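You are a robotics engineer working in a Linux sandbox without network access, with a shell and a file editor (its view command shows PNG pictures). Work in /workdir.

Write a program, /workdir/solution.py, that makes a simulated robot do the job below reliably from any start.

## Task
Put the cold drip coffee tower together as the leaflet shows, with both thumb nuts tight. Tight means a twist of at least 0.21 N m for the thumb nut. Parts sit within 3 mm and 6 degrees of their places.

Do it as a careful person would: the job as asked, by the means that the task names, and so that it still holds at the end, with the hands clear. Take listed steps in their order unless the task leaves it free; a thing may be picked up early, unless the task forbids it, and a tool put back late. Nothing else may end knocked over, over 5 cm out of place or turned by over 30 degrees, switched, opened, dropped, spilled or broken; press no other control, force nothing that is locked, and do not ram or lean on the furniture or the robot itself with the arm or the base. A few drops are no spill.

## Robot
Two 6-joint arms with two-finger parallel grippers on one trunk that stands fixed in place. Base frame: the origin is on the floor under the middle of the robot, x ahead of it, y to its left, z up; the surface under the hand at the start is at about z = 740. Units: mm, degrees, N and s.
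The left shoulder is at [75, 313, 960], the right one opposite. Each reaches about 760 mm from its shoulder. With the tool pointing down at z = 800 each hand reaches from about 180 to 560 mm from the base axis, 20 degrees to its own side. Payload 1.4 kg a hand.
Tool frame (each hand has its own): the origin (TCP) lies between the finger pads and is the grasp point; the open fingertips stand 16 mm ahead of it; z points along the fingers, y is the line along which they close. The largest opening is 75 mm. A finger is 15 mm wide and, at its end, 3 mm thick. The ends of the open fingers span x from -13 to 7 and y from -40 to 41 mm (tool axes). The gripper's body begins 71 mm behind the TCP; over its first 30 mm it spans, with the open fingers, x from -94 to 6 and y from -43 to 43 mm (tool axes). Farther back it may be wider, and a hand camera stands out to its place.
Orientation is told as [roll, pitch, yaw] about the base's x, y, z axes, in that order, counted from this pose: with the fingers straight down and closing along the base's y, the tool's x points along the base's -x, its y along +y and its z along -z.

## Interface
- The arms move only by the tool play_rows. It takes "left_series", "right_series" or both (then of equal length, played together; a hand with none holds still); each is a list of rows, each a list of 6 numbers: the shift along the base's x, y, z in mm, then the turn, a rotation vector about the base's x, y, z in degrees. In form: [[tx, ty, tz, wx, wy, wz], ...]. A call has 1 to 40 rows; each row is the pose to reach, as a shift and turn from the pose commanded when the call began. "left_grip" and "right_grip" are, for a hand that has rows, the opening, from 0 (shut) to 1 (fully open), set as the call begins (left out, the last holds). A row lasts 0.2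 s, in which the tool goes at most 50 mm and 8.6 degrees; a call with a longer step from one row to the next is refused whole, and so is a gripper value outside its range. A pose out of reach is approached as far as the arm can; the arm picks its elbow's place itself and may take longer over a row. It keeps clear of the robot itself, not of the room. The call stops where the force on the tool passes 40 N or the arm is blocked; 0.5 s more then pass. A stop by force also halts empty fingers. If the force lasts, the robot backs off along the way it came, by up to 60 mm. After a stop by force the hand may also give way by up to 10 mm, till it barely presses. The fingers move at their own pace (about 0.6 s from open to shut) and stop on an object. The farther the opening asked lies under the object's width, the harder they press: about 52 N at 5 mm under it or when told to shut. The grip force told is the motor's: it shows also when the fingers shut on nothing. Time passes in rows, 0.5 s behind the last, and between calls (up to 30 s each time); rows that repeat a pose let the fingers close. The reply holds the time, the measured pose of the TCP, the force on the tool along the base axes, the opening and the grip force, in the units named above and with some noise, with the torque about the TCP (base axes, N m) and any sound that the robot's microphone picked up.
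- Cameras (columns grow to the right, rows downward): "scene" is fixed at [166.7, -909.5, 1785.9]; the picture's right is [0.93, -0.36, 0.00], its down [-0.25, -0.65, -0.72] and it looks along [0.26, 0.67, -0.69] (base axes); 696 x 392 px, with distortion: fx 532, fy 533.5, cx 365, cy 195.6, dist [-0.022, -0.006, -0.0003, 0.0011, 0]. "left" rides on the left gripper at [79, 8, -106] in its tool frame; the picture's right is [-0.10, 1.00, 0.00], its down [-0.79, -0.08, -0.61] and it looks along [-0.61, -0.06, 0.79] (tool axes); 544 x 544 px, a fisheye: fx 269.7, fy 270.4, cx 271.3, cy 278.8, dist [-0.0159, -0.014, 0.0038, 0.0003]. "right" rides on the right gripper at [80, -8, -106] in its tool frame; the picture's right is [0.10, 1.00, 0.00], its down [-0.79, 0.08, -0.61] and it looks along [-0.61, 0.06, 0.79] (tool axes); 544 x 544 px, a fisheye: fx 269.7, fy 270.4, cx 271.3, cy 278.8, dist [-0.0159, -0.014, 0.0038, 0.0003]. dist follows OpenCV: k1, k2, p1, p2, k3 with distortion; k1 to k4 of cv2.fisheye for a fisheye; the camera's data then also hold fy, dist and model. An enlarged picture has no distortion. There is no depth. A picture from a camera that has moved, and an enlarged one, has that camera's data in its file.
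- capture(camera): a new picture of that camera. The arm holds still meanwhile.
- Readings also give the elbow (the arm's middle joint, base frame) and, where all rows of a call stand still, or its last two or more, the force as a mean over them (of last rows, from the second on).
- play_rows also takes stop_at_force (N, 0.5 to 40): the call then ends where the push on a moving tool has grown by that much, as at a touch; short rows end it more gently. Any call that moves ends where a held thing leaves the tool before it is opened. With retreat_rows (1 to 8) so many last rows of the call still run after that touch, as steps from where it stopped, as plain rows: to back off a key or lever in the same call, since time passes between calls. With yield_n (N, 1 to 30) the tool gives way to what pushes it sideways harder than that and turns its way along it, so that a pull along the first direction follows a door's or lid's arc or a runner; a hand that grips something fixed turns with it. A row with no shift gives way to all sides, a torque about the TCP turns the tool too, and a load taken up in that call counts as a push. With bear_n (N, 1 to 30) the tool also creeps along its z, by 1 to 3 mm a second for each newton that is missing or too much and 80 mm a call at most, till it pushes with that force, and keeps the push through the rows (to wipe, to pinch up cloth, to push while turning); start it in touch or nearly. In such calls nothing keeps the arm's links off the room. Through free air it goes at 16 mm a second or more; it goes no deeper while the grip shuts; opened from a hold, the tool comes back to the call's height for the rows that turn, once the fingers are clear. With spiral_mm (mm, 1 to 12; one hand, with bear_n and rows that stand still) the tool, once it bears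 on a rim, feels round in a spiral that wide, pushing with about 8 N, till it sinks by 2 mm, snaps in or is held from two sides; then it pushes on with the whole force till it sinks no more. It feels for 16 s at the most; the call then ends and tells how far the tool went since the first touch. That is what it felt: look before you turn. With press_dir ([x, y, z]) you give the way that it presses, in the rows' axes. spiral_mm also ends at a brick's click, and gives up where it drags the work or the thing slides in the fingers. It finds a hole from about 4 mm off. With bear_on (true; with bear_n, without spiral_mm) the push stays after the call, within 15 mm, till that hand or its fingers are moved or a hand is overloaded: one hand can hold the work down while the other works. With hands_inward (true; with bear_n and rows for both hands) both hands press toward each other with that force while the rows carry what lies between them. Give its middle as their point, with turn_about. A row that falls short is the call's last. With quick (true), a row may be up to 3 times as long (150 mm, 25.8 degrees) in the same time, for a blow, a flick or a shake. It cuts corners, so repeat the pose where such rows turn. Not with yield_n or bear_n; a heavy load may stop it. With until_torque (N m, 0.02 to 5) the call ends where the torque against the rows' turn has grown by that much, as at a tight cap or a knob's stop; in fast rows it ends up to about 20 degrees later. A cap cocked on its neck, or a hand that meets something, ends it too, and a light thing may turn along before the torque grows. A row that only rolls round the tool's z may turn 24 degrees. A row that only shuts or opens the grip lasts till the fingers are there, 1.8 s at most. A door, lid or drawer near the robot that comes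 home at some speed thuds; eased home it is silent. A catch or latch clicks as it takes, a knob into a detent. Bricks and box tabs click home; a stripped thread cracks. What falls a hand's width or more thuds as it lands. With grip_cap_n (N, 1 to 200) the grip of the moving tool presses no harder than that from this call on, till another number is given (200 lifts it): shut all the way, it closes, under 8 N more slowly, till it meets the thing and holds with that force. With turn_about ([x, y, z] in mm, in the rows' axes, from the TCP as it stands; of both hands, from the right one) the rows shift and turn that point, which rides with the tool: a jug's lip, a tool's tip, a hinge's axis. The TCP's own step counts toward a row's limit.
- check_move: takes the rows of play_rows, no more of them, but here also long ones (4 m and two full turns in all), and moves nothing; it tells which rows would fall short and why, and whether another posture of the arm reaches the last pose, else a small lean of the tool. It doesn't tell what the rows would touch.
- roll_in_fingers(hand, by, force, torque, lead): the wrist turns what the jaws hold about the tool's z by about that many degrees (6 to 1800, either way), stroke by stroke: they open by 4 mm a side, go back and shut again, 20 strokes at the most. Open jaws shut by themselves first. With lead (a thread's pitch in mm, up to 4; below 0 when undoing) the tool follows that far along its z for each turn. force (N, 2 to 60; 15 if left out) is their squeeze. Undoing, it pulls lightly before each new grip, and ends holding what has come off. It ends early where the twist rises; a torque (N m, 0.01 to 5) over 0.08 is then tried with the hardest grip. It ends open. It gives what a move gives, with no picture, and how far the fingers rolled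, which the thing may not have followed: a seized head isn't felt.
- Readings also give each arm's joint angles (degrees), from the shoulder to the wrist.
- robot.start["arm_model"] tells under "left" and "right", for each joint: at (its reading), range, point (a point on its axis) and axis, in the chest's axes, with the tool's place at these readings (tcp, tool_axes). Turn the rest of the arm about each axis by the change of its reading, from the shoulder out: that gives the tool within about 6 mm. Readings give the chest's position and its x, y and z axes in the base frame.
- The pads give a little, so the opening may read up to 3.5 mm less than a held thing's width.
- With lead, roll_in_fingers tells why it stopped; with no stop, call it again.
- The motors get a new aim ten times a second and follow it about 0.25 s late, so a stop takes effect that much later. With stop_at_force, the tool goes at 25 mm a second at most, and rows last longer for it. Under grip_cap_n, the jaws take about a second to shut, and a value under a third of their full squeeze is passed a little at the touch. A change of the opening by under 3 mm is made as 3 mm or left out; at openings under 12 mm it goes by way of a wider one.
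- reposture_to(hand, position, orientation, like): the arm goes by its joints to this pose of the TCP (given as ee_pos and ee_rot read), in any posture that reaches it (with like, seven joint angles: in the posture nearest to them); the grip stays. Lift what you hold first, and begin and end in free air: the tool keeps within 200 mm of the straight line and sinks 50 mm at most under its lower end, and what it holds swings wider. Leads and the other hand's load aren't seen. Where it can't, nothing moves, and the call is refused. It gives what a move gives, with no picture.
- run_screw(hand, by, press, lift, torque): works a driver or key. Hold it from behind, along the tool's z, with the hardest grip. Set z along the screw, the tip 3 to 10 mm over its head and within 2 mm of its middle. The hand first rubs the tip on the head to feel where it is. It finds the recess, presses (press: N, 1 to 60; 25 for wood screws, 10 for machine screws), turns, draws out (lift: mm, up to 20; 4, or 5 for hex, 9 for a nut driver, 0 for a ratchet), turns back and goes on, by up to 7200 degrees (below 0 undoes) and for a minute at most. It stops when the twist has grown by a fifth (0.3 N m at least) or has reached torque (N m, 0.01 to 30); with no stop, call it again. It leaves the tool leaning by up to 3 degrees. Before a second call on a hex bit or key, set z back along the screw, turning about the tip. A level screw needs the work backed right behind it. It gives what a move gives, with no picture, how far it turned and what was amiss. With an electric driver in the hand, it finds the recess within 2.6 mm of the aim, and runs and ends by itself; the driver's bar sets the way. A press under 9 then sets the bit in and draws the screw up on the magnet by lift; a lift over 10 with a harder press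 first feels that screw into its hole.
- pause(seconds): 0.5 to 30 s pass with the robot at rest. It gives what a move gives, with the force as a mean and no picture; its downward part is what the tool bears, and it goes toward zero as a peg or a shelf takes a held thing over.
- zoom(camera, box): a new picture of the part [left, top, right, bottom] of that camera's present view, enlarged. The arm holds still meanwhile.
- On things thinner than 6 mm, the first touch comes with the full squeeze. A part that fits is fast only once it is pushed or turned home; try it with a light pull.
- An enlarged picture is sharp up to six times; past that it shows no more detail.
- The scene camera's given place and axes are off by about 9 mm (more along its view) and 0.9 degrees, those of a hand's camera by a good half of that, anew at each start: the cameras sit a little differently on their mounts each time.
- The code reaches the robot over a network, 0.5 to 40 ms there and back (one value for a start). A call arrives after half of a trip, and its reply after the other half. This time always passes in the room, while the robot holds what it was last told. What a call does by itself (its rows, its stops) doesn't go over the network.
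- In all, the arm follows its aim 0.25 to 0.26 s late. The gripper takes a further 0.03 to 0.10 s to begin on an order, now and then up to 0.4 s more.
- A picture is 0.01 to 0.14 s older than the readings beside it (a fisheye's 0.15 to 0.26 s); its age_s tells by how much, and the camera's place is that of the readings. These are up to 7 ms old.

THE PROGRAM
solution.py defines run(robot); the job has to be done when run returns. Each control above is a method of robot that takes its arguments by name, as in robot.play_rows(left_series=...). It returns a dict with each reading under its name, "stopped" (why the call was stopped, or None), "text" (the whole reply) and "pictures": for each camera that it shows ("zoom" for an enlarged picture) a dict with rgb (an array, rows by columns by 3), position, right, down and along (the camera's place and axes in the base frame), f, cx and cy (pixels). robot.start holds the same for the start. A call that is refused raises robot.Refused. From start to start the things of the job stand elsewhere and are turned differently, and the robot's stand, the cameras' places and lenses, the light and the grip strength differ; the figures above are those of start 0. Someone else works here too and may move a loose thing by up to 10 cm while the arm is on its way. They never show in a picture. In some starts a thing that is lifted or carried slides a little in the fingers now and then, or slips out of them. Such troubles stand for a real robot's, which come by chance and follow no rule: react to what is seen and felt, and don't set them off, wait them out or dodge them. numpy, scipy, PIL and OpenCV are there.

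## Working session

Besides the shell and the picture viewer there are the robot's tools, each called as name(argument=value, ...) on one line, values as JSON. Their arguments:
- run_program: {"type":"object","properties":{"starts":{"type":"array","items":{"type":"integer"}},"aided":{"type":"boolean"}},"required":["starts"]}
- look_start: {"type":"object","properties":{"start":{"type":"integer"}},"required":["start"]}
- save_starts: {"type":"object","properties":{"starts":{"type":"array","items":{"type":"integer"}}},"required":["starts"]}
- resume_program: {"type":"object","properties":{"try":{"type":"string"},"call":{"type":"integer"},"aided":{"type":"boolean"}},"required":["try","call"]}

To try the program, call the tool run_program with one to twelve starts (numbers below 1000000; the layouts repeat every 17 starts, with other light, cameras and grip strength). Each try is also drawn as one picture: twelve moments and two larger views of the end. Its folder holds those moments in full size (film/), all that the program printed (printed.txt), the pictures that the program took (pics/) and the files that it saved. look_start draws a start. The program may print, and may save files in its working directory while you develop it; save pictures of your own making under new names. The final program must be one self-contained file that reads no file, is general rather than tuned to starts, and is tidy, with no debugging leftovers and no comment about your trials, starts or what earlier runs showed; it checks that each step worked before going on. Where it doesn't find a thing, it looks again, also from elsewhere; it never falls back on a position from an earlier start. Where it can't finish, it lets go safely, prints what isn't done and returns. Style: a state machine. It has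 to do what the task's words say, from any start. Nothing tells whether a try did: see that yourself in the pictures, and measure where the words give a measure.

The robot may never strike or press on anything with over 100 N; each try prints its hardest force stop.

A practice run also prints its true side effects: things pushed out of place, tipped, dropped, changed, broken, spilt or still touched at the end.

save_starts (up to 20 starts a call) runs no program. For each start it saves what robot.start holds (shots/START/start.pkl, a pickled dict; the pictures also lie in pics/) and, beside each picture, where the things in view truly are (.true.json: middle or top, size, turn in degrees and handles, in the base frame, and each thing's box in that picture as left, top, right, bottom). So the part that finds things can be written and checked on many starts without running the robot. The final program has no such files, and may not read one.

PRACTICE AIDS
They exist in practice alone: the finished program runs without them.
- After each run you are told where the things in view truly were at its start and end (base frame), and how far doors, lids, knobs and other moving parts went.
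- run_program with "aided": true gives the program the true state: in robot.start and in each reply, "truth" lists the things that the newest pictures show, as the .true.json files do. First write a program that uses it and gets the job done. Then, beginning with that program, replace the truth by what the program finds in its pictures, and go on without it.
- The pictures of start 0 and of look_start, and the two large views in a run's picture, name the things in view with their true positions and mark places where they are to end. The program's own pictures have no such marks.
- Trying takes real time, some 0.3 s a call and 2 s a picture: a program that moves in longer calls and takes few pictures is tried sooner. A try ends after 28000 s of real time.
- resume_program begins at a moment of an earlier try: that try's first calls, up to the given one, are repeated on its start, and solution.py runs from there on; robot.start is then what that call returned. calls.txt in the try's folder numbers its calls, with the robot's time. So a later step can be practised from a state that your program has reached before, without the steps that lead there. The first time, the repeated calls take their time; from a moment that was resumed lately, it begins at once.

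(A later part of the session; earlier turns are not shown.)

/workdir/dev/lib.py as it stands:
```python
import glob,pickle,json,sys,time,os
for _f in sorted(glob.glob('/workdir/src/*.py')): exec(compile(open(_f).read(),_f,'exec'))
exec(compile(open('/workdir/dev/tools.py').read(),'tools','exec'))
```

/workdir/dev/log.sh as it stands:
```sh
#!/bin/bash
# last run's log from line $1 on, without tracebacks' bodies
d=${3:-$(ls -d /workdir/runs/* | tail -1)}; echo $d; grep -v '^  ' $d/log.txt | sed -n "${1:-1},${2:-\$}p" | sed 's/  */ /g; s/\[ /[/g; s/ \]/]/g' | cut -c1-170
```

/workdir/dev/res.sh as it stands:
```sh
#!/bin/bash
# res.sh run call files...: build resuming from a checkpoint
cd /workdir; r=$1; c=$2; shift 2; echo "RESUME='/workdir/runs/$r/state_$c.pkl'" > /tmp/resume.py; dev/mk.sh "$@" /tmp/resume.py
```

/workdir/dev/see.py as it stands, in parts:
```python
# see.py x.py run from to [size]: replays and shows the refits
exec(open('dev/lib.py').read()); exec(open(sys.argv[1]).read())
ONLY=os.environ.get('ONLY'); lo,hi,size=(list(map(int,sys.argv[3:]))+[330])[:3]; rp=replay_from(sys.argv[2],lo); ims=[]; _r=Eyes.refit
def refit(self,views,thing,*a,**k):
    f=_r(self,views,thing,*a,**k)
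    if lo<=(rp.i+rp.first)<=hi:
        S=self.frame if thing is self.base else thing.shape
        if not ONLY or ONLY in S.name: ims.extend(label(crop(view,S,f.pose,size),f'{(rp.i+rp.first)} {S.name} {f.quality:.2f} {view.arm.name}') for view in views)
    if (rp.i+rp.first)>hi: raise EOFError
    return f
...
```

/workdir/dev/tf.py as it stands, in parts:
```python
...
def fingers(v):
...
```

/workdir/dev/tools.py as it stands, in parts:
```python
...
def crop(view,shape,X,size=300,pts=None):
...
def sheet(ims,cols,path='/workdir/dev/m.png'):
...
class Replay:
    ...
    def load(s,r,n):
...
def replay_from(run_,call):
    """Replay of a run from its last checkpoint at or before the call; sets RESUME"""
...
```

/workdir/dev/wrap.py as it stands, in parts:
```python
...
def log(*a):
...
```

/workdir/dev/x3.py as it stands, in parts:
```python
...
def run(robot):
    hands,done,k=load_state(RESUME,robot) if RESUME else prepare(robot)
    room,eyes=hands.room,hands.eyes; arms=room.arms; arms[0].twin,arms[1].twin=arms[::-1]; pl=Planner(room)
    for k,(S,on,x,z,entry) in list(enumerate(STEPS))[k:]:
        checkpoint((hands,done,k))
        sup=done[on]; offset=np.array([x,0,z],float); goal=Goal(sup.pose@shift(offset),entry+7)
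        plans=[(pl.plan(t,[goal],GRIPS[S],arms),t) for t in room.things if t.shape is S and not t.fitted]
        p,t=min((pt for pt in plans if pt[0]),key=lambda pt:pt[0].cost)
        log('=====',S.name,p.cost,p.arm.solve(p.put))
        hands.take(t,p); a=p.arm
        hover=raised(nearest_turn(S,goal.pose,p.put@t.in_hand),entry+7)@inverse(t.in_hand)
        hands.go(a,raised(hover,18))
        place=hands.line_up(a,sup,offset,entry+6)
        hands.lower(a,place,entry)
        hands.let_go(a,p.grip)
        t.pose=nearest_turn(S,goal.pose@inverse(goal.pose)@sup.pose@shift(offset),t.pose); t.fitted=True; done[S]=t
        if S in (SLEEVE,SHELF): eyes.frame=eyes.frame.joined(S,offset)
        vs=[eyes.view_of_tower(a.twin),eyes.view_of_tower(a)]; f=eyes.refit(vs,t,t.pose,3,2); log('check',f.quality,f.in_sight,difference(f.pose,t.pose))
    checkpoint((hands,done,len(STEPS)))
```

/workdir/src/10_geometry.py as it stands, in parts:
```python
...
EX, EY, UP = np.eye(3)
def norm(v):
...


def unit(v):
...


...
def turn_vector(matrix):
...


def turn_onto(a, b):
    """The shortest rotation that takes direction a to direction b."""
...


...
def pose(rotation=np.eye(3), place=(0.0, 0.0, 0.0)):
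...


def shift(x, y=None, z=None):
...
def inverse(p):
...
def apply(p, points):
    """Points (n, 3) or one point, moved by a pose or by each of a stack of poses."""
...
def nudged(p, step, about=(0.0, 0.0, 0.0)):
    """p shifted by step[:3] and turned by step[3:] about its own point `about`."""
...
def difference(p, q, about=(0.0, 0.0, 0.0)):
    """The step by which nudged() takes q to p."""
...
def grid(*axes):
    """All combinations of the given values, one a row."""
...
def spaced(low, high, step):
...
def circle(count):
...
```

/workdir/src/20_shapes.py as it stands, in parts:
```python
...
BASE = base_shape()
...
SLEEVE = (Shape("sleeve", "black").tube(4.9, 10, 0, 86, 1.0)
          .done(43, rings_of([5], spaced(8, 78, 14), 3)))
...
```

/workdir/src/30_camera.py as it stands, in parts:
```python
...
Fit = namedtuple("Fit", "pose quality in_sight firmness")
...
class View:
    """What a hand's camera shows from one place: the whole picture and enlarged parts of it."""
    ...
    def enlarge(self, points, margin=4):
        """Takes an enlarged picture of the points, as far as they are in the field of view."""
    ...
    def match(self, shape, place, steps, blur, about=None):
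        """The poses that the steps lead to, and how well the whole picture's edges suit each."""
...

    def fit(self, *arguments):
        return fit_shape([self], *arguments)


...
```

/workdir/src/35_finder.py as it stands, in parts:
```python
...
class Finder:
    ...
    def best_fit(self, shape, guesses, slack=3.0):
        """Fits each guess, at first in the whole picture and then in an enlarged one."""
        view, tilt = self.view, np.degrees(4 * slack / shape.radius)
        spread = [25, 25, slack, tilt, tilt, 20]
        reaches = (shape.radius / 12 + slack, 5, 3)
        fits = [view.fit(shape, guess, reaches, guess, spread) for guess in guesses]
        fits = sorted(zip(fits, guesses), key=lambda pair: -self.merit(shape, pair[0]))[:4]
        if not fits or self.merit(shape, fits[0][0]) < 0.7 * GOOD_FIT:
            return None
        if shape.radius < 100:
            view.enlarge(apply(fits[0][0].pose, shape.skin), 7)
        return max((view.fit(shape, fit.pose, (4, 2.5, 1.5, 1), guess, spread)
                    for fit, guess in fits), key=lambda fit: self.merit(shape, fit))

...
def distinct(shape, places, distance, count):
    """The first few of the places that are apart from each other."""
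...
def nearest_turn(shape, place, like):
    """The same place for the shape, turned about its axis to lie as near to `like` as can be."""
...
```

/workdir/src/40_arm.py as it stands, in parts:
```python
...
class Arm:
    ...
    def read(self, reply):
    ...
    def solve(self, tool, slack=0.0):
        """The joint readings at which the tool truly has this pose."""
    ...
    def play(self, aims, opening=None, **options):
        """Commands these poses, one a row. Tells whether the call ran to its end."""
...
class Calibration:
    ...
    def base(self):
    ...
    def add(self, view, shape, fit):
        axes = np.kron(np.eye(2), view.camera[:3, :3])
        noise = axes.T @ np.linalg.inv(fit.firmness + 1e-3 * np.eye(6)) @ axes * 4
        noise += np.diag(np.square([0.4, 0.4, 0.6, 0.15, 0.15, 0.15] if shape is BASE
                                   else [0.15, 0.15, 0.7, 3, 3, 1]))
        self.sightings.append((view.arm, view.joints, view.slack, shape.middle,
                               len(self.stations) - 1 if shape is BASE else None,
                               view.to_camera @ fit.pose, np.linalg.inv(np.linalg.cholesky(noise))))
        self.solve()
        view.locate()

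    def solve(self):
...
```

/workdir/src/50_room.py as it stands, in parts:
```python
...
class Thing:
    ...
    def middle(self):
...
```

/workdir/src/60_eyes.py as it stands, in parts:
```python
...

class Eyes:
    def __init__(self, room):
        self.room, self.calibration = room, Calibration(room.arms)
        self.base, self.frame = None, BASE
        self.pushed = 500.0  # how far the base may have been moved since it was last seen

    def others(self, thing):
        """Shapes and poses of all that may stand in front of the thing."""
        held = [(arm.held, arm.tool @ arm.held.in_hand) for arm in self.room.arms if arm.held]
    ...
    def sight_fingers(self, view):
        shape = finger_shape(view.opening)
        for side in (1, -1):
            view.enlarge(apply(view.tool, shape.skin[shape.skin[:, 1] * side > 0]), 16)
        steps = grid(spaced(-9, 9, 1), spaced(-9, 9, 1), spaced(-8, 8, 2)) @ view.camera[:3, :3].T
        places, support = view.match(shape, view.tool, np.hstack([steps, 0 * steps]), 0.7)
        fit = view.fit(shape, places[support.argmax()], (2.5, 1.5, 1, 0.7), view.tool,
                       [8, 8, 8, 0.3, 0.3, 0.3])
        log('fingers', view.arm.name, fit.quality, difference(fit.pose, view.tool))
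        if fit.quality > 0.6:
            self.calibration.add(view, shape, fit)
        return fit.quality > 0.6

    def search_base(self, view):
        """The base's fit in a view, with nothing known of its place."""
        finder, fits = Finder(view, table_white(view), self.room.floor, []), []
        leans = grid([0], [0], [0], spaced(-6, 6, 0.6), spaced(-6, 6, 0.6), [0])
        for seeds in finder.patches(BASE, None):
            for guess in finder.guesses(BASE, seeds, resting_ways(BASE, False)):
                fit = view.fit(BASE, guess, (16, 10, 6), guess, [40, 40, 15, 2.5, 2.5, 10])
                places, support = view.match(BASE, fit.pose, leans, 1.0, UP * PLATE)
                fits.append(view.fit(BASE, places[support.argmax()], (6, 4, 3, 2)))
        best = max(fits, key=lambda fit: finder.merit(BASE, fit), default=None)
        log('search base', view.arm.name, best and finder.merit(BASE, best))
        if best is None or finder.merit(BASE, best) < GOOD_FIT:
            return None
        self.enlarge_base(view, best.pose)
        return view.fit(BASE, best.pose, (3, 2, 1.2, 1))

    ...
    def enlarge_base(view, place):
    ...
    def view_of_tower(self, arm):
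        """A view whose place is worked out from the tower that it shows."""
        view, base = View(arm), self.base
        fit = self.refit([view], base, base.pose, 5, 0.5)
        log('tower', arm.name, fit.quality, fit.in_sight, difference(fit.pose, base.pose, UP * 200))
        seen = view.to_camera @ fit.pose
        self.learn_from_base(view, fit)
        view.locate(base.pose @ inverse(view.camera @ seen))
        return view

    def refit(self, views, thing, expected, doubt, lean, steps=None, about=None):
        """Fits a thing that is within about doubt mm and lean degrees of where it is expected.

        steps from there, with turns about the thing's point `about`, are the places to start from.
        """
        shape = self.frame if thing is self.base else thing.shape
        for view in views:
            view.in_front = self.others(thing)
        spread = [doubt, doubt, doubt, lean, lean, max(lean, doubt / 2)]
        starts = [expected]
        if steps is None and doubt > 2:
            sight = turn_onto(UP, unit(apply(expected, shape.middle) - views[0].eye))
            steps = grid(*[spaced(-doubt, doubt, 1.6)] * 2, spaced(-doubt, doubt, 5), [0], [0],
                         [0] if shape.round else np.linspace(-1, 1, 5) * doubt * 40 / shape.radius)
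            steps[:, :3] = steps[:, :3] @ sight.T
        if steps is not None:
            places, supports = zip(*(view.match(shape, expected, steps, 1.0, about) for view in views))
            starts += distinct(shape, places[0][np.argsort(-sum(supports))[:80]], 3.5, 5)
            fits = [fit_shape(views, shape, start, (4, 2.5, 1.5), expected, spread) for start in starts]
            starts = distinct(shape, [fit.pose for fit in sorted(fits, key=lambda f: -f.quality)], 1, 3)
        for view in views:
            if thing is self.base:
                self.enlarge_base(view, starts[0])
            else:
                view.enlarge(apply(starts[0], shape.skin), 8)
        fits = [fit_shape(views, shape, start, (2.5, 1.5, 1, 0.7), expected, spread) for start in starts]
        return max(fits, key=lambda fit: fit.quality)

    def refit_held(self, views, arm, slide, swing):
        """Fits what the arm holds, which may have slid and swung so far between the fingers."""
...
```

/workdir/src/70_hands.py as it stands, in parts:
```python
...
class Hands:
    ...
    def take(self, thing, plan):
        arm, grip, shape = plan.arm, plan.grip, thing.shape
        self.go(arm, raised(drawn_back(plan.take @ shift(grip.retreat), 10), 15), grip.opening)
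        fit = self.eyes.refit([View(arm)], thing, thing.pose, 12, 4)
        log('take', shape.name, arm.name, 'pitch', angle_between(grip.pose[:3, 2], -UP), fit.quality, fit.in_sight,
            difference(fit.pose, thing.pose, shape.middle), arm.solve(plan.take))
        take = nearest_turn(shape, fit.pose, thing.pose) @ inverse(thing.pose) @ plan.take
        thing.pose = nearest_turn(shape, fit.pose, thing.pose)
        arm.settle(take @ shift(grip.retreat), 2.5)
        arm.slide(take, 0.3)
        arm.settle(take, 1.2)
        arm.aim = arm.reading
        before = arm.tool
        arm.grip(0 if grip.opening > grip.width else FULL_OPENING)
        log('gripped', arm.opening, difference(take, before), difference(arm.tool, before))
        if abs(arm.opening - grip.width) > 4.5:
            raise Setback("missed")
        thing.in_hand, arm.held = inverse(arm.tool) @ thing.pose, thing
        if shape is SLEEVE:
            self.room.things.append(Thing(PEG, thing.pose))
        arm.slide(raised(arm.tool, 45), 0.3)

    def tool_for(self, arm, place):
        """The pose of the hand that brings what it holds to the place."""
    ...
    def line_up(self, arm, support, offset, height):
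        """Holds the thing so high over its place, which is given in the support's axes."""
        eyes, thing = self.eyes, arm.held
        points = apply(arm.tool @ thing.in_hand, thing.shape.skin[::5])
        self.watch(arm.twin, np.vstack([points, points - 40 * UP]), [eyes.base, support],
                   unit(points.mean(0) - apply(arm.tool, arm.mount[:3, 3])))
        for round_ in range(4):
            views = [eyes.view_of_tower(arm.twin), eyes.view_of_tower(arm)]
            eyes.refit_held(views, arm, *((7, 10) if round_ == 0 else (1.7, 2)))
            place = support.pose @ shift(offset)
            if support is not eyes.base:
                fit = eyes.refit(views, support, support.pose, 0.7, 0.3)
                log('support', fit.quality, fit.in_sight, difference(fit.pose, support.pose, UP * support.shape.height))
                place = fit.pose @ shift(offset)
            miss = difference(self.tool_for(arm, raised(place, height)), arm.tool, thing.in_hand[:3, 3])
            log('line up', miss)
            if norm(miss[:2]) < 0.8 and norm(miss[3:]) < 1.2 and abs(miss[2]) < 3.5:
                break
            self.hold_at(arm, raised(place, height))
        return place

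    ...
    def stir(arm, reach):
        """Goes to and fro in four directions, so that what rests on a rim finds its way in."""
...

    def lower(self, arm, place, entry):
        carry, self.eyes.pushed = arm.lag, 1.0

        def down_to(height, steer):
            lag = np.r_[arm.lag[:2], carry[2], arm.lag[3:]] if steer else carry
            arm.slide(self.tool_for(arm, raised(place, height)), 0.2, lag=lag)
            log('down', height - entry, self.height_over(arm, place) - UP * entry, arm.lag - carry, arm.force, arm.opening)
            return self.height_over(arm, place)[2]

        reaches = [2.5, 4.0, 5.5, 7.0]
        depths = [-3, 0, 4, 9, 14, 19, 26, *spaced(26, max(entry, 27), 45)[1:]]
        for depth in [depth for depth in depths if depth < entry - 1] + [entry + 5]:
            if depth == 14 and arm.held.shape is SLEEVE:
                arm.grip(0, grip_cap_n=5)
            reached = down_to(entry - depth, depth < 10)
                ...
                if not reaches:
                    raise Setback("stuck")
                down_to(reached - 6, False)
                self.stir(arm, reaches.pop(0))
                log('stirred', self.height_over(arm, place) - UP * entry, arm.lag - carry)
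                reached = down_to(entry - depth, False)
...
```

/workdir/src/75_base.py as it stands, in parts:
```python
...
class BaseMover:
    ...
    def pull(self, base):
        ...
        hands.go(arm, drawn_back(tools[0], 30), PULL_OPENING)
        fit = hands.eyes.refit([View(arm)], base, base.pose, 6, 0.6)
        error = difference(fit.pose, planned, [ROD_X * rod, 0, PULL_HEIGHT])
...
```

```bash
cd /workdir && dev/log.sh 3 | grep -v "hold\|base [lr]" | cut -c1-140; ONLY=sleeve python3 dev/see.py dev/x3.py 021_start0 145 180 330
```

```text
/workdir/runs/021_start0
[142 161s] gripped 18.2 [-0.5 0.2 0.3 0.2 -0.1 -0.] [1.1 0.7 0.3 0.1 -0.1 0.1]
[144 167s] watch left [6.28, 26] [240.8 304.6 1114.6] 98.75
[149 170s] tower left 0.7 0.89 [0.6 -3.7 4. -1.1 0.2 0.5]
[151 170s] tower right 0.62 0.14 [2.3 -0.5 1.4 0.1 -0.1 -0.7]
[153 170s] held 0.71 [0.67, 0.59] 0.7 [-2.6 0.1 -0.3 -2. 1.2 5.5] 18.2
[153 170s] line up [0.4 -0.6 -20.1 1.6 -1.3 0.]
[160 175s] tower left 0.68 0.82 [0.1 0.1 0.1 -0.1 0. 0.1]
[162 175s] tower right 0.8 0.13 [1. -1.4 0.7 0.3 0.2 -0.1]
[164 175s] held 0.75 [0.73, 0.59] 0.71 [0. -1.2 -1.3 -1.2 -0.6 0.4] 18.2
[164 175s] line up [0.2 0.6 3. 1.1 0.8 0.]
[170 178s] tower left 0.69 0.83 [-0. 0.1 0. -0.1 0. 0.1]
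[172 178s] tower right 0.78 0.16 [0.7 -0.3 0.3 0.2 0.2 0.]
[174 178s] held 0.76 [0.74, 0.64] 0.71 [0.5 -1.2 0.6 -0.3 0.1 -0.1] 18.2
[174 178s] line up [-0.4 1.2 0.1 0.3 -0.2 -0.]
[183 183s] tower left 0.69 0.82 [-0. 0.1 0. -0.1 0. 0.1]
[185 183s] tower right 0.78 0.15 [0.9 -0.5 0.3 0.2 0.2 -0.]
[187 183s] held 0.79 [0.78, 0.67] 0.71 [-0.3 0.5 -0.2 0.2 -0.1 0.7] 18.2
[187 183s] line up [0.5 0.1 1.8 -0.1 -0. 0.]
[188 185s] down 3 [-0.4 0.1 4.1] [0.6 -0.1 -1.2 -0.1 -0. 0.1] [-1. -0.5 -0.5] 18.2
[189 186s] down 0 [1.2 -0.3 3.3] [-0.1 -0.3 -3.5 -0.4 0.1 0.1] [0.3 0.1 0.8] 18.2
[190 188s] down -4 [0.8 -0.2 -0.5] [-0.4 -0.8 -3.7 -0.6 0.1 0.] [0.5 0.4 0.4] 18.2
[191 189s] down -9 [2.5 -1.2 -1.1] [-0.8 -2.3 -8.1 -1.4 0.3 0.] [0.3 -1. 1.6] 18.2
[192 190s] down -7.11 [2.4 -1.2 -1.] [-0.6 -1.4 -6.3 -0.8 0.2 0.] [-0.1 -1. 1.] 18.2
[193 197s] stirred [3.4 -1.8 -0.9] [-0.9 -1.6 -6.4 -1.3 0.4 0.1]
[194 198s] down -9 [3.4 -2. -1.] [-1.2 -1.5 -8.2 -1.3 0.5 0.1] [0.5 0.4 1.3] 18.2
[195 199s] down -7.0 [3.3 -2.1 -0.9] [-1.6 -1.3 -6.3 -1.3 0.5 0.1] [-0.2 -0.9 -0.3] 18.2
[196 206s] stirred [4.3 -2.2 -0.8] [-1.8 -2. -6.5 -1.4 0.5 0.]
[197 207s] down -9 [4. -2.4 -0.8] [-1.8 -1.9 -8.4 -1.4 0.5 0.2] [0.3 0.3 0.5] 18.2
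[198 208s] down -6.85 [4.1 -2.1 -0.8] [-2. -1.6 -6.4 -1.4 0.5 0.] [0.3 -0.1 0.2] 18.2
[199 215s] stirred [4.3 -2.2 -0.9] [-2. -1.8 -6.3 -1.4 0.5 0.]
[200 216s] down -9 [3.9 -2.6 -0.8] [-1.6 -2. -8.4 -1.4 0.5 0.2] [0.1 0.6 1.2] 18.2
[201 218s] down -6.84 [3.9 -2.5 -0.7] [-2.3 -1.6 -6.4 -1.4 0.5 0.1] [-0.1 -0.2 -0.8] 18.2
[202 225s] stirred [2.6 -2. -1.1] [-1.8 -0.4 -6. -1.3 0.5 0.1]
[203 226s] down -9 [3.2 -2.2 -1.1] [-2. -0.7 -8.2 -1.4 0.5 0.1] [-0.4 -1.1 1.6] 18.2
[203 226s] Traceback (most recent call last):
<run_path>.Setback: stuck

EOFError()
```

View /workdir/dev/m.png

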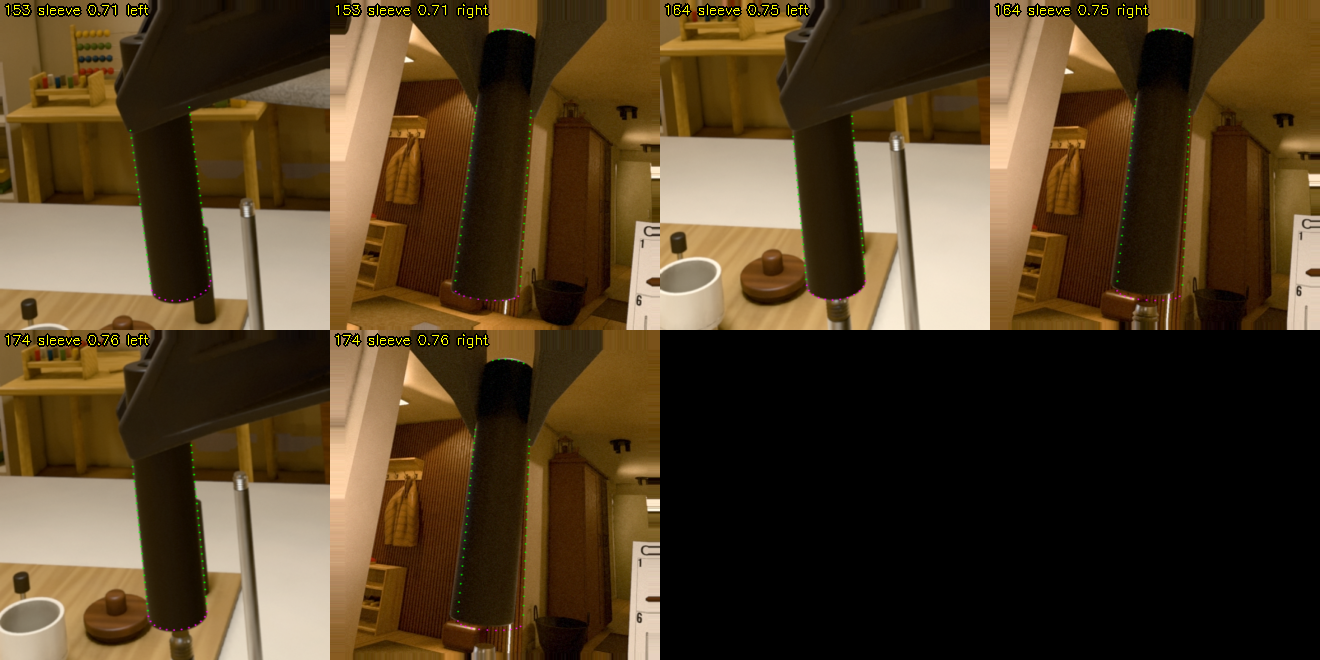

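```bash
cd /workdir && cat > /tmp/t.py <<'E'
exec(open('dev/lib.py').read()); exec(open('dev/x3.py').read())
rp=replay_from('021_start0',140); _r=Eyes.refit_held; ims=[]
def rh(self,views,arm,*a):
    f=_r(self,views,arm,*a); B=self.base.pose; rod=B@shift(72,0,226); th=arm.held
    eye=views[1].eye; d=unit((rod[:3,3]-eye)*[1,1,0]); ax=np.array([d,np.cross(UP,d),UP])
    def rel(X): return np.r_[ax@(X[:3,3]-rod[:3,3]), ax@X[:3,2]*57.3][:5]
    print(rp.i+rp.first,'joint',rel(f.pose),round(f.quality,2))
    for v in views:
        fs=[v.fit(SLEEVE,shift(ax[1]*s+ax[0]*t)@f.pose,(2.5,1.5,1,.7),f.pose,[4,4,4,3,3,3]) for s in(-1.5,0,1.5) for t in (-3,0,3)]; g=max(fs,key=lambda f:f.quality)
        print('   ',v.arm.name,rel(g.pose),round(g.quality,2),'in hand',(inverse(v.tool)@g.pose)[:3,3] if v.arm is arm else '', (inverse(v.tool)@g.pose)[1,2]*57.3 if v.arm is arm else '')
        v.in_front=[]
        if len(ims)<8: ims.append(crop(v,BASE,B,330,np.array([[72,0,232],[72,0,195]])))
    return f
Eyes.refit_held=rh
try: run(rp)
except Exception as e: print(repr(e))
sheet(ims,4)
E
python3 /tmp/t.py
```

```text
153 joint [-0.07  0.75 26.13  1.88  0.82] 0.71
    left [ 0.07  2.21 25.86  1.92  0.09] 0.69 in hand  
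    right [-0.48  2.11 26.23  2.42 -0.17] 0.81 in hand [65.12  0.3  21.58] 0.25761259823596094
164 joint [-0.41 -0.45  3.04 -0.2   1.39] 0.75
    left [-0.13  1.67  4.05 -0.46 -0.13] 0.77 in hand  
    right [ 1.87  1.28  3.94 -0.86 -0.6 ] 0.81 in hand [65.1  -0.44 22.46] 0.30538488689805854
174 joint [-0.26 -1.25  5.91  0.33  0.13] 0.76
    left [-0.3  -1.34  5.21  0.31 -0.3 ] 0.81 in hand  
    right [ 3.2   1.75  6.64 -1.69 -2.47] 0.77 in hand [64.78  0.41 23.62] -0.05714510709434217
187 joint [-0.52  0.19  4.15 -0.   -0.11] 0.79
    left [-0.22  2.21  4.98 -0.22 -1.43] 0.79 in hand  
    right [ 2.32  2.86  5.12 -1.27 -2.43] 0.8 in hand [64.89  0.3  23.06] 0.1391084833636016
Setback('stuck')
```

View /workdir/dev/m.png

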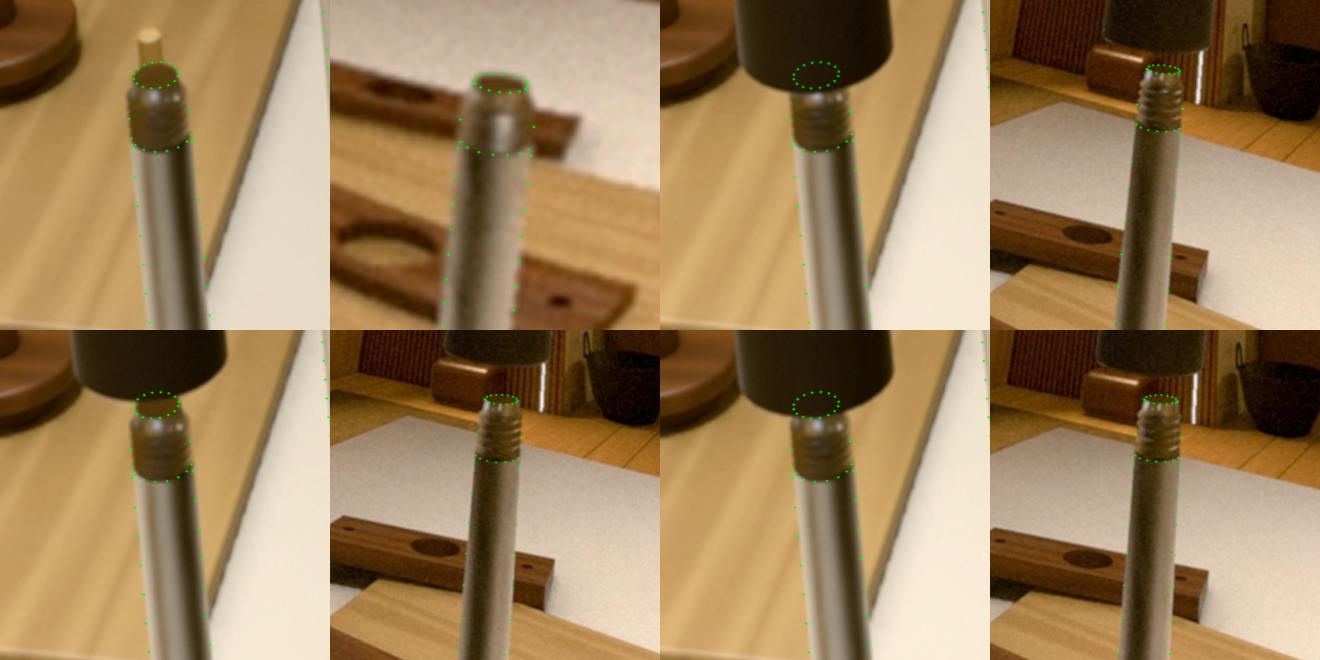

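```bash
cd /workdir
python3 - <<'E'
def sub(path,a,b):
    s=open(path).read(); assert s.count(a)==1,(path,a,s.count(a)); open(path,'w').write(s.replace(a,b))
s=open('src/30_camera.py').read()
s=s[:s.index('    def fit(self, *arguments)')]+'''    def fit(self, shape, place, reaches, expected=None, known=None):
        """Draws the shape onto the edges nearby, searching less far each round.

        expected and known, a matrix from within(), tell where it is thought to be beforehand.
        """
        known = within(30, 30) if known is None else known
        for reach in reaches:
            outline, in_sight = self.outline(shape, place)
            if len(outline.points) < 12:
                return Fit(place, 0.0, in_sight, 0 * known)
            places, strength, pixel = self.measure(outline, reach)
            lever = outline.points - apply(place, shape.middle)
            effect = np.hstack([outline.outward, np.radians(np.cross(lever, outline.outward))])
            noise = np.hypot(0.35 * pixel, 0.12)[:, None]
            trust = strength / (strength + 0.12) * np.sqrt(
                strength / np.maximum(strength.max(1, keepdims=True), 1e-6))
            wanted = difference(place if expected is None else expected, place, shape.middle)
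            step = np.zeros(6)
            for share in (0.6, 0.45, 0.3, 0.22, 0.15, 0.15):
                width = np.maximum(np.maximum(reach, 2.5 * pixel[:, None]) * share, 1.3 * noise)
                miss = places - (effect @ step)[:, None]
                pull = trust / (1 + (miss / width) ** 2 / 2) ** 2
                chosen = np.arange(len(miss)), pull.argmax(1)
                weight = pull[chosen] * outline.weight / noise[:, 0] ** 2
                firmness = (effect.T * weight) @ effect
                step += np.linalg.solve(firmness + known + 0.01 * np.eye(6),
                                        effect.T @ (weight * miss[chosen]) + known @ (wanted - step))
            place = nudged(place, step, shape.middle)
        found = (strength / (strength + 0.06) * np.exp(-(miss / noise) ** 2 / 8)).max(1)
        return Fit(place, found @ outline.weight / outline.weight.sum(), in_sight, firmness)


def within(shifts, turns, axes=np.eye(3)):
    """The firmness of a pose that is known to so many mm and degrees along these axes."""
    spread = np.r_[np.broadcast_to(shifts, 3), np.broadcast_to(turns, 3)]
    axes = np.kron(np.eye(2), axes)
    return axes / spread ** 2 @ axes.T


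def scatter(fit, floor):
    """The covariance of a fit, which is no firmer than floor."""
    return 4 * np.linalg.inv(fit.firmness + 1e-3 * np.eye(6)) + np.linalg.inv(floor)


def fused(shape, views, fits):
    """One pose from the fits in several views; each is trusted most across its line of sight."""
    best = max(fits, key=lambda fit: fit.quality)
    firmness, pull = 1e-6 * np.eye(6), np.zeros(6)
    for view, fit in zip(views, fits):
        sight, lean = apply(fit.pose, shape.middle) - view.eye, 2.0 if shape.round else 0.5
        floor = within([0.15, 0.15, 0.015 * norm(sight)], [lean, lean, 0.2], turn_onto(UP, unit(sight)))
        weight = np.linalg.inv(scatter(fit, floor)) * (fit.quality / max(best.quality, 0.01)) ** 6
        firmness += weight
        pull += weight @ difference(nearest_turn(shape, fit.pose, best.pose), best.pose, shape.middle)
    return best._replace(pose=nudged(best.pose, np.linalg.solve(firmness, pull), shape.middle))
'''
open('src/30_camera.py','w').write(s)
sub('src/35_finder.py','spread = [25, 25, slack, tilt, tilt, 20]','spread = within([25, 25, slack], [tilt, tilt, 20])')
sub('src/40_arm.py','''        axes = np.kron(np.eye(2), view.camera[:3, :3])
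        noise = axes.T @ np.linalg.inv(fit.firmness + 1e-3 * np.eye(6)) @ axes * 4
        noise += np.diag(np.square([0.4, 0.4, 0.6, 0.15, 0.15, 0.15] if shape is BASE
                                   else [0.15, 0.15, 0.7, 3, 3, 1]))
''','''        floor = ([0.4, 0.4, 0.6], 0.15) if shape is BASE else ([0.15, 0.15, 0.7], [3, 3, 1])
        axes = np.kron(np.eye(2), view.camera[:3, :3])
        noise = axes.T @ scatter(fit, within(*floor, view.camera[:3, :3])) @ axes
''')
s=open('src/60_eyes.py').read()
s=s.replace('[8, 8, 8, 0.3, 0.3, 0.3]','within(8, 0.3)').replace('[40, 40, 15, 2.5, 2.5, 10]','within([40, 40, 15], [2.5, 2.5, 10])')
s=s.replace('fit = self.refit([view], base, base.pose, 5, 0.5)','fit = self.refit_near(view, base, 5, 0.5)')
s=s[:s.index('    def refit(self')]+'''    def refit(self, view, thing, expected, known, steps=None, about=None):
        """Fits a thing near where it is expected, starting also from the best of these steps."""
        shape = self.frame if thing is self.base else thing.shape
        view.in_front, starts = self.others(thing), [expected]

        def merit(fit):
            off = difference(nearest_turn(shape, fit.pose, expected), expected, shape.middle)
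            return fit.quality - 0.03 * np.log1p(off @ known @ off)

        if steps is not None:
            places, support = view.match(shape, expected, steps, 1.0, about)
            starts += distinct(shape, places[np.argsort(-support)[:80]], 3.5, 5)
            fits = [view.fit(shape, start, (4, 2.5, 1.5), expected, known) for start in starts]
            starts = distinct(shape, [fit.pose for fit in sorted(fits, key=merit)[::-1]], 1, 3)
        if thing is self.base:
            self.enlarge_base(view, starts[0])
        else:
            view.enlarge(apply(starts[0], shape.skin), 8)
        return max((view.fit(shape, start, (2.5, 1.5, 1, 0.7), expected, known)
                    for start in starts + [expected] * (steps is not None)), key=merit)

    def refit_near(self, view, thing, doubt, lean):
        """Fits a thing that is within about doubt mm and lean degrees of its last known pose."""
        shape, steps = thing.shape, None
        if doubt > 2:
            steps = grid(*[spaced(-doubt, doubt, 1.6)] * 2, spaced(-doubt, doubt, 5), [0], [0],
                         [0] if shape.round else np.linspace(-1, 1, 5) * doubt * 40 / shape.radius)
            steps[:, :3] = steps[:, :3] @ turn_onto(UP, unit(thing.middle - view.eye)).T
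        return self.refit(view, thing, thing.pose, within(doubt, [lean, lean, max(lean, doubt / 2)]), steps)

    def measure(self, views, thing, doubt, lean):
        return fused(thing.shape, views, [self.refit_near(view, thing, doubt, lean) for view in views])

    def measure_held(self, views, arm, slide, swing):
        """Fits what the arm holds, which may have slid and swung so far between the fingers."""
        thing, fits = arm.held, []
        for view in views:
            own = view.arm is arm
            tool, aside = view.tool if own else arm.tool, 0.4 if own and thing.shape.round else 2.0
            axes, expected = tool[:3, :3], tool @ thing.in_hand
            steps = grid(spaced(-slide, slide, 1.7), [0] if aside < 1 else [-1.7, 0, 1.7],
                         spaced(-slide, slide, 1.7), [0], spaced(-swing, swing, 90 / thing.shape.radius), [0])
            known = within([slide / 2 + 1, aside, slide / 2 + 1], [aside, swing / 2 + 1, aside], axes)
            fits.append(self.refit(view, thing, expected, known, steps @ np.kron(np.eye(2), axes.T),
                                   inverse(thing.in_hand)[:3, 3]))
        fit, expected = fused(thing.shape, views, fits), arm.tool @ thing.in_hand
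        log('held', [f.quality for f in fits], [f.in_sight for f in fits], difference(fit.pose, expected)[:5],
            [difference(f.pose, fit.pose)[:3] for f in fits], arm.opening)
        return fit._replace(pose=nearest_turn(thing.shape, fit.pose, expected))
'''
open('src/60_eyes.py','w').write(s)
sub('src/75_base.py','hands.eyes.refit([View(arm)], base, base.pose, 6, 0.6)','hands.eyes.refit_near(View(arm), base, 6, 0.6)')
s=open('src/70_hands.py').read()
s=s.replace('self.eyes.refit([View(arm)], thing, thing.pose, 12, 4)','self.eyes.refit_near(View(arm), thing, 12, 4)')
s=s.replace('eyes.refit(views, support, support.pose, 0.7, 0.3)','eyes.measure(views, support, 0.7, 0.3)')
s=s.replace('''            eyes.refit_held(views, arm, *((7, 10) if round_ == 0 else (1.7, 2)))
''','''            held = eyes.measure_held(views, arm, *((7, 10) if round_ == 0 else (1.7, 2)))
            thing.in_hand = centred(thing.shape, inverse(views[1].tool) @ held.pose)
            self.seen_in_hand = inverse(arm.tool) @ held.pose
''')
s=s.replace('thing.in_hand, arm.held = inverse(arm.tool) @ thing.pose, thing','thing.in_hand, arm.held = centred(shape, inverse(arm.tool) @ thing.pose), thing')
open('src/70_hands.py','w').write(s)
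E
sed -n '/def tool_for/,/def stir/p' src/70_hands.py
```

```text
    def tool_for(self, arm, place):
        """The pose of the hand that brings what it holds to the place."""
        thing = arm.held
        return nearest_turn(thing.shape, place, arm.tool @ thing.in_hand) @ inverse(thing.in_hand)

    def let_go(self, arm, grip):
        thing = arm.held
        arm.grip(grip.opening, grip_cap_n=200)
        thing.pose, thing.in_hand, arm.held = arm.tool @ thing.in_hand, None, None
        arm.slide(arm.tool @ shift(grip.retreat), 0.4, lag=pushing(0))

    def line_up(self, arm, support, offset, height):
        """Holds the thing so high over its place, which is given in the support's axes."""
        eyes, thing = self.eyes, arm.held
        points = apply(arm.tool @ thing.in_hand, thing.shape.skin[::5])
        self.watch(arm.twin, np.vstack([points, points - 40 * UP]), [eyes.base, support],
                   unit(points.mean(0) - apply(arm.tool, arm.mount[:3, 3])))
        for round_ in range(4):
            views = [eyes.view_of_tower(arm.twin), eyes.view_of_tower(arm)]
            held = eyes.measure_held(views, arm, *((7, 10) if round_ == 0 else (1.7, 2)))
            thing.in_hand = centred(thing.shape, inverse(views[1].tool) @ held.pose)
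            self.seen_in_hand = inverse(arm.tool) @ held.pose
            place = support.pose @ shift(offset)
            if support is not eyes.base:
                fit = eyes.measure(views, support, 0.7, 0.3)
                log('support', fit.quality, fit.in_sight, difference(fit.pose, support.pose, UP * support.shape.height))
                place = fit.pose @ shift(offset)
            miss = difference(self.tool_for(arm, raised(place, height)), arm.tool, thing.in_hand[:3, 3])
            log('line up', miss)
            if norm(miss[:2]) < 0.8 and norm(miss[3:]) < 1.2 and abs(miss[2]) < 3.5:
                break
            self.hold_at(arm, raised(place, height))
        return place

    def hold_at(self, arm, place):
        """Brings the underside of the held thing to the place, as exactly as the arm can."""
        for _ in range(5):
            tool = self.tool_for(arm, place)
            miss = difference(tool, arm.tool, arm.held.in_hand[:3, 3])
            log('  hold', miss)
            if norm(miss * [1, 1, 0.15, 0.4, 0.4, 0.6]) < 0.55:
                break
            arm.slide(tool, 0.3)

    def height_over(self, arm, place):
        return apply(inverse(place), apply(arm.tool, arm.held.in_hand[:3, 3]))

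    @staticmethod
    def stir(arm, reach):
```

```bash
cd /workdir && python3 - <<'E'
def sub(path,a,b):
    s=open(path).read(); assert s.count(a)==1,(path,a,s.count(a)); open(path,'w').write(s.replace(a,b))
s=open('src/60_eyes.py').read()
s=s[:s.index('    def measure_held')]+'''    def measure_held(self, views, slide, swing):
        """Fits what the first view's hand holds, which may have slid and swung so far in it."""
        tool, thing, fits = views[0].tool, views[0].arm.held, []
        shape, axes, expected = thing.shape, tool[:3, :3], tool @ centred(thing)
        for view in views:
            aside = 0.4 if view is views[0] and shape.round else 2.0
            steps = grid(spaced(-slide, slide, 1.7), [0] if aside < 1 else [-1.7, 0, 1.7],
                         spaced(-slide, slide, 1.7), [0], spaced(-swing, swing, 90 / shape.radius), [0])
            known = within([slide / 2 + 1, aside, slide / 2 + 1], [aside, swing / 2 + 1, aside], axes)
            fits.append(self.refit(view, thing, expected, known, steps @ np.kron(np.eye(2), axes.T),
                                   inverse(thing.in_hand)[:3, 3]))
        fit = fused(shape, views, fits)
        log('held', [f.quality for f in fits], [f.in_sight for f in fits], difference(fit.pose, expected)[:5],
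            *[difference(f.pose, fit.pose)[:3] for f in fits], views[0].opening)
        thing.in_hand = inverse(tool) @ nearest_turn(shape, fit.pose, expected)
        return fit
'''
s=s.replace('class Eyes:','''def centred(thing):
    """A held thing's pose in the hand; the flat pads bring a round one's axis into their middle."""
    if not thing.shape.round:
        return thing.in_hand
    axis, grip = thing.in_hand[:3, 2], UP * inverse(thing.in_hand)[2, 3]
    step = np.r_[-apply(thing.in_hand, grip) * EY, turn_vector(turn_onto(axis, axis * [1, 0, 1]))]
    return nudged(thing.in_hand, step, grip)


class Eyes:''')
open('src/60_eyes.py','w').write(s)
s=open('src/70_hands.py').read()
s=s.replace('centred(shape, inverse(arm.tool) @ thing.pose), thing','inverse(arm.tool) @ thing.pose, thing')
a=s.index('            views = [eyes.view_of_tower(arm.twin)'); b=s.index('            miss = difference(self.tool_for(arm, raised')
s=s[:a]+'''            views = [eyes.view_of_tower(arm.twin), eyes.view_of_tower(arm)][::-1]
            eyes.measure_held(views, *((7, 10) if round_ == 0 else (1.7, 2)))
            seen = support.pose
            if support is not eyes.base:
                fit = eyes.measure(views, support, 0.7, 0.3)
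                log('support', fit.quality, fit.in_sight, difference(fit.pose, support.pose, UP * support.shape.height))
                seen = fit.pose
            place = arm.tool @ inverse(views[0].tool) @ seen @ shift(offset)
'''+s[b:]
a=s.index('    @staticmethod\n    def stir'); b=s.index('    def lower')
s=s[:a]+'''    @staticmethod
    def wiggle(arm, reach, sink):
        """Sinks while going to and fro, so that what meets a rim slides over it and finds its way in."""
        count = np.arange(1, 41)
        way = circle(5)[(count - 1) // 8] * np.sin(count * np.pi / 4)[:, None] * reach
        twist = 0 if arm.held.shape.round else reach / 3 * np.sin(count * np.pi * 0.3)
        steps = np.c_[way[:, :2], -sink * count / 40, 0 * way[:, :2], twist + 0 * count]
        arm.play(nudged(arm.aim, steps))

'''+s[b:]
s=s.replace('''                down_to(reached - 6, False)
                self.stir(arm, reaches.pop(0))
''','''                down_to(reached + 2, False)
                self.wiggle(arm, reaches.pop(0), 8)
''').replace('reaches = [2.5, 4.0, 5.5, 7.0]','reaches = [2.5, 3.5, 5.0]')
open('src/70_hands.py','w').write(s)
s=open('dev/x3.py').read()
s=s.replace('eyes.refit(vs,t,t.pose,3,2)','eyes.measure(vs,t,3,2)')
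open('dev/x3.py','w').write(s)
s=open('dev/see.py').read()
s=s.replace('def refit(self,views,thing,*a,**k):\n    f=_r(self,views,thing,*a,**k)','def refit(self,view,thing,*a,**k):\n    f=_r(self,view,thing,*a,**k); views=[view]')
open('dev/see.py','w').write(s)
E
dev/res.sh 019_start0 135 dev/x3.py
```

```text
(no output)
```

resume_program(try="019_start0", call=135, aided=true)

```text
start 0: the program ran to its end; ended at 233 s after 79 calls; force stops 0; side effects: drip pillar3 is still touched; drip carafe is still touched; picture: runs/022_start0/film.png
truly, at the start (base frame, mm): dripper base middle [457.0, -9.0, 853.0], turned 156.0 degrees; pillar sleeve middle [468.0, 311.0, 791.0], turned -89.0 degrees; pillar sleeve middle [451.0, -326.0, 791.0], turned -88.0 degrees; dripper shelf middle [708.0, 332.0, 753.0], turned 107.0 degrees; pillar sleeve middle [469.0, 241.0, 791.0], turned -89.0 degrees; pillar sleeve middle [449.0, -256.0, 791.0], turned -88.0 degrees; dripper shelf middle [569.0, 243.0, 754.0], turned -90.0 degrees; small carafe middle [560.0, -350.0, 781.0], turned -39.0 degrees; filter cup middle [541.0, -180.0, 776.0], turned -85.0 degrees; coffee sieve middle [589.0, -251.0, 772.0], turned -88.0 degrees; dripper tank middle [665.0, -161.0, 789.0], turned -121.0 degrees; knobbed lid middle [506.0, -262.0, 763.0], turned 4.0 degrees; thumb nut middle [447.0, 177.0, 756.0], turned 152.0 degrees; thumb nut middle [650.0, -234.0, 756.0], turned -11.0 degrees; dripper cup board middle [549.0, -253.0, 753.0], turned -88.0 degrees
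truly, at the end (base frame, mm): dripper base middle [334.0, 7.0, 853.0], turned 94.0 degrees; pillar sleeve middle [468.0, 311.0, 791.0], turned -89.0 degrees; pillar sleeve middle [451.0, -326.0, 791.0], turned -88.0 degrees; dripper shelf middle [708.0, 332.0, 753.0], turned 107.0 degrees; pillar sleeve middle [468.0, 243.0, 830.0], turned -89.0 degrees; pillar sleeve middle [329.0, 79.0, 805.0], turned -46.0 degrees; dripper shelf middle [569.0, 243.0, 754.0], turned -90.0 degrees; small carafe middle [336.0, 4.0, 797.0], turned -35.0 degrees; filter cup middle [541.0, -180.0, 776.0], turned -85.0 degrees; coffee sieve middle [589.0, -251.0, 772.0], turned -88.0 degrees; dripper tank middle [665.0, -161.0, 789.0], turned -121.0 degrees; knobbed lid middle [506.0, -262.0, 763.0], turned 4.0 degrees; thumb nut middle [447.0, 177.0, 756.0], turned 152.0 degrees; thumb nut middle [650.0, -234.0, 756.0], turned -11.0 degrees; dripper frame board middle [569.0, 243.0, 753.0], turned -89.0 degrees; dripper cup board middle [549.0, -253.0, 753.0], turned -88.0 degrees
<run_path>.Setback: stopped on the way
```

```bash
cd /workdir && dev/log.sh 3 | grep -v "hold\|base [lr]" | cut -c1-150; tail -8 runs/022_start0/calls.txt | cut -c1-250
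```

```text
/workdir/runs/022_start0
[141 160s] gripped 18.2 [0.3 0.3 -0.9 -0. 0.1 0.2] [1. 0.8 -0.5 0. -0.1 0.3]
[143 166s] watch left [6.29, 26] [241.1 303.9 1113.8] 99.07
[148 169s] tower left 0.71 0.88 [0.5 -4.1 3.4 -1.1 0.2 0.4]
[150 169s] tower right 0.69 0.14 [0.4 -2. 2.5 0.2 0.1 0.1]
[152 169s] held [0.78, 0.69] [0.7, 0.54] [-4.2 -1.6 0.1 -1. 2.2] [3.2 1.6 0.2] [0.2 0. 1.2] 18.2
[152 169s] line up [0.8 -0.1 -18.4 0.7 -1.9 -0.]
[161 176s] tower left 0.7 0.85 [-0. 0. -0. -0.1 0. 0.1]
[163 176s] tower right 0.8 0.16 [1.3 -0.9 0.9 0.2 0.2 -0.2]
[165 176s] held [0.79, 0.83] [0.69, 0.52] [1.2 0.2 0.1 0.2 -0.2] [0.8 0.4 0.2] [0.2 -0.4 -0.2] 17.7
[165 176s] line up [0.8 1.3 -0.3 -0.2 0.1 0.]
[171 179s] tower left 0.69 0.83 [-0. 0.1 -0. -0.1 0. 0.1]
[173 179s] tower right 0.79 0.16 [0.4 -0.8 0.4 0.3 0.2 0.]
[175 179s] held [0.82, 0.81] [0.69, 0.51] [-0.4 -0.9 -0.2 -0.3 -0.4] [3.2 1.7 0.3] [-0.1 0.4 0.5] 17.7
[175 179s] line up [0.3 0.5 0.7 0.1 0.5 0.]
[176 180s] down 3 [1. 0.4 4.4] [0.1 -0.5 -1.4 0.1 0.1 -0.] [-0.8 -1.3 -0.1] 17.7
[177 182s] down 0 [1.6 -0.7 3.2] [-0.8 -1.1 -3.3 -0.1 0.3 0.] [-0.4 0.4 0.6] 17.7
[178 183s] down -4 [0.6 0.7 -0.5] [-0.9 -1.1 -3.5 -0.1 0. 0.1] [-0.5 0.6 0.7] 17.7
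[179 184s] down -9 [-0.2 -0. -6.2] [-1.3 -0.5 -2.9 -0. 0. 0.2] [0. -0.4 0.] 17.7
[181 187s] down -14 [-0.2 -0.2 -9.6] [-1.2 0.5 -4.4 0.4 -0.1 0.2] [-0.9 -0.4 0.5] 18.2
[182 188s] down -19 [0.2 -2.5 -10.2] [-2.3 0.8 -8.9 -0.2 0.5 0.5] [-0.4 -1. 2.4] 18.2
[183 190s] down -8.18 [-0.3 -1.3 -7.9] [-1.8 0.4 -0.3 0.3 0.1 0.3] [-0.4 -0.4 -0.6] 18.2
[184 198s] stirred [0.3 -1.5 -14.8] [-1.9 -0.3 -1.4 0.3 0.1 0.3]
[185 200s] down -19 [-0. -1.1 -17.] [-1.6 0.5 -2. 0.1 0. 0.4] [-0.1 -1. -1.2] 18.2
[186 201s] down -26 [0.1 -1. -24.4] [-1.5 -0.3 -1.6 0.5 -0. 0.2] [0.5 -0.5 -0.1] 18.2
[187 204s] down -70.5 [-0.7 -1.4 -64.7] [-1.5 1. -5.9 0.1 0.3 0.4] [-0.8 -1.1 0.7] 18.2
[188 206s] down -115.0 [-1.1 -1. -111.6] [-1.1 0.7 -3.3 0.4 0.1 0.6] [-1.6 -1.3 1.3] 18.2
[189 209s] down -159.5 [-0.5 -0.1 -157.3] [-0.4 -0.1 -2.2 0.5 -0.1 0.3] [-1. -0.8 0.8] 18.2
[190 212s] down -209 [0.5 -0.9 -204.2] [-0.5 -0.5 -4.9 -0. 0.2 0.4] [-2.3 -2.8 1.6] 18.2
[191 212s] seated [0.6 -1.4 -0.5] [-0.7 -0.3 -2.5 -0.3 0.4 0.1] [-2.1 -2. 4.]
[197 215s] tower left 0.7 0.64 [-0.1 -0.1 -0.2 -0.1 0. -0.2]
[201 215s] tower right 0.61 0.67 [-0.4 2.3 0.2 0.4 0.1 -0.8]
[203 215s] check 0.78 0.94 [0.6 0.3 0.6 0.1 -0. -2.9]
[203 215s] ===== sleeve 7.0 [-68.3 34.1 131.8 -48.9 -49.1 -23.9]
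[206 221s] take sleeve left pitch 72.0 0.76 1.0 [3.5 -0.1 -0.7 -0.5 -0.9 -0.4] [-23.5 32.3 147.3 -65.7 -43.1 -19.7]
[210 227s] gripped 17.7 [0.4 -0.2 -0.5 0.2 0.1 -0.1] [1.7 -0.7 0.4 -0.1 -0.2 -0.3]
[214 233s] Traceback (most recent call last):
<run_path>.Setback: stopped on the way

207 222.9 s play_rows
208 223.8 s play_rows
209 225.6 s play_rows
210 226.7 s play_rows
211 228.8 s play_rows
212 230.5 s play_rows
213 231.8 s play_rows
214 233.3 s play_rows
```

```bash
cd /workdir && python3 - <<'E'
import pickle
st,calls=pickle.load(open('runs/022_start0/calls.pkl','rb'))
for n,k,r in calls[-3:]:
    print(n,{a:(len(b) if isinstance(b,list) else b) for a,b in k.items()},r['stopped'],r['text'][:300].replace('\n',' | '))
    print(r['right_ee_pos'],r['right_joint angles'],r['right_force'],r['right_opening'])
E
grep -A12 Traceback runs/022_start0/log.txt | grep -v '\^' | cut -c1-110
```

```text
play_rows {'right_series': 23, 'right_grip': 1.0} None t: 230.5 | left_ee_pos: [465.8, 238.6, 858.1] | left_ee_rot: [-10.3, -72.8, 33.0] | left_force: [0.3, 0.0, -1.5] | left_moment: [-0.04, -0.02, 0.0] | left_opening: 17.7 | left_gripper_force: 51.5 | left_joint angles: [23.0, 21.5, 0.0, 146.9, -55.0, 132.7, 19.5] | left_elbow: [167.0, 254.1, 1206.1] | right_ee_pos: [30
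[306.9, 86.5, 843.9] [72.1, 34.5, 0.0, 134.6, -59.6, 139.0, 19.6] [0.9, 1.5, -0.8] 74.9
play_rows {'right_series': 20, 'right_grip': 1.0} None t: 231.8 | left_ee_pos: [465.8, 238.6, 858.1] | left_ee_rot: [-10.3, -72.8, 33.0] | left_force: [0.1, 0.1, -1.4] | left_moment: [-0.01, 0.01, -0.03] | left_opening: 17.7 | left_gripper_force: 51.9 | left_joint angles: [23.0, 21.5, 0.0, 146.9, -55.0, 132.7, 19.5] | left_elbow: [167.0, 254.1, 1206.1] | right_ee_pos: [3
[306.8, 86.6, 843.9] [72.1, 34.5, 0.0, 134.6, -59.6, 139.0, 19.6] [0.5, 0.9, -1.3] 74.9
play_rows {'right_series': 25, 'right_grip': 1.0} None t: 233.3 | left_ee_pos: [465.8, 238.6, 858.1] | left_ee_rot: [-10.3, -72.8, 33.0] | left_force: [-0.3, 0.0, -1.7] | left_moment: [-0.03, -0.02, -0.01] | left_opening: 17.7 | left_gripper_force: 52.2 | left_joint angles: [23.0, 21.5, 0.0, 146.9, -55.0, 132.7, 19.5] | left_elbow: [167.0, 254.1, 1206.1] | right_ee_pos: 
[306.8, 86.6, 843.9] [72.1, 34.5, 0.0, 134.6, -59.6, 139.0, 19.6] [1.3, 1.3, -0.4] 74.9
[214 233s] Traceback (most recent call last):
  File "solution.py", line 1878, in run
    try: _run(_Recorder(robot))
  File "solution.py", line 1826, in run
    hands.go(a,raised(hover,18))
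  File "solution.py", line 1499, in go
    raise Setback("stopped on the way")
<run_path>.Setback: stopped on the way
```

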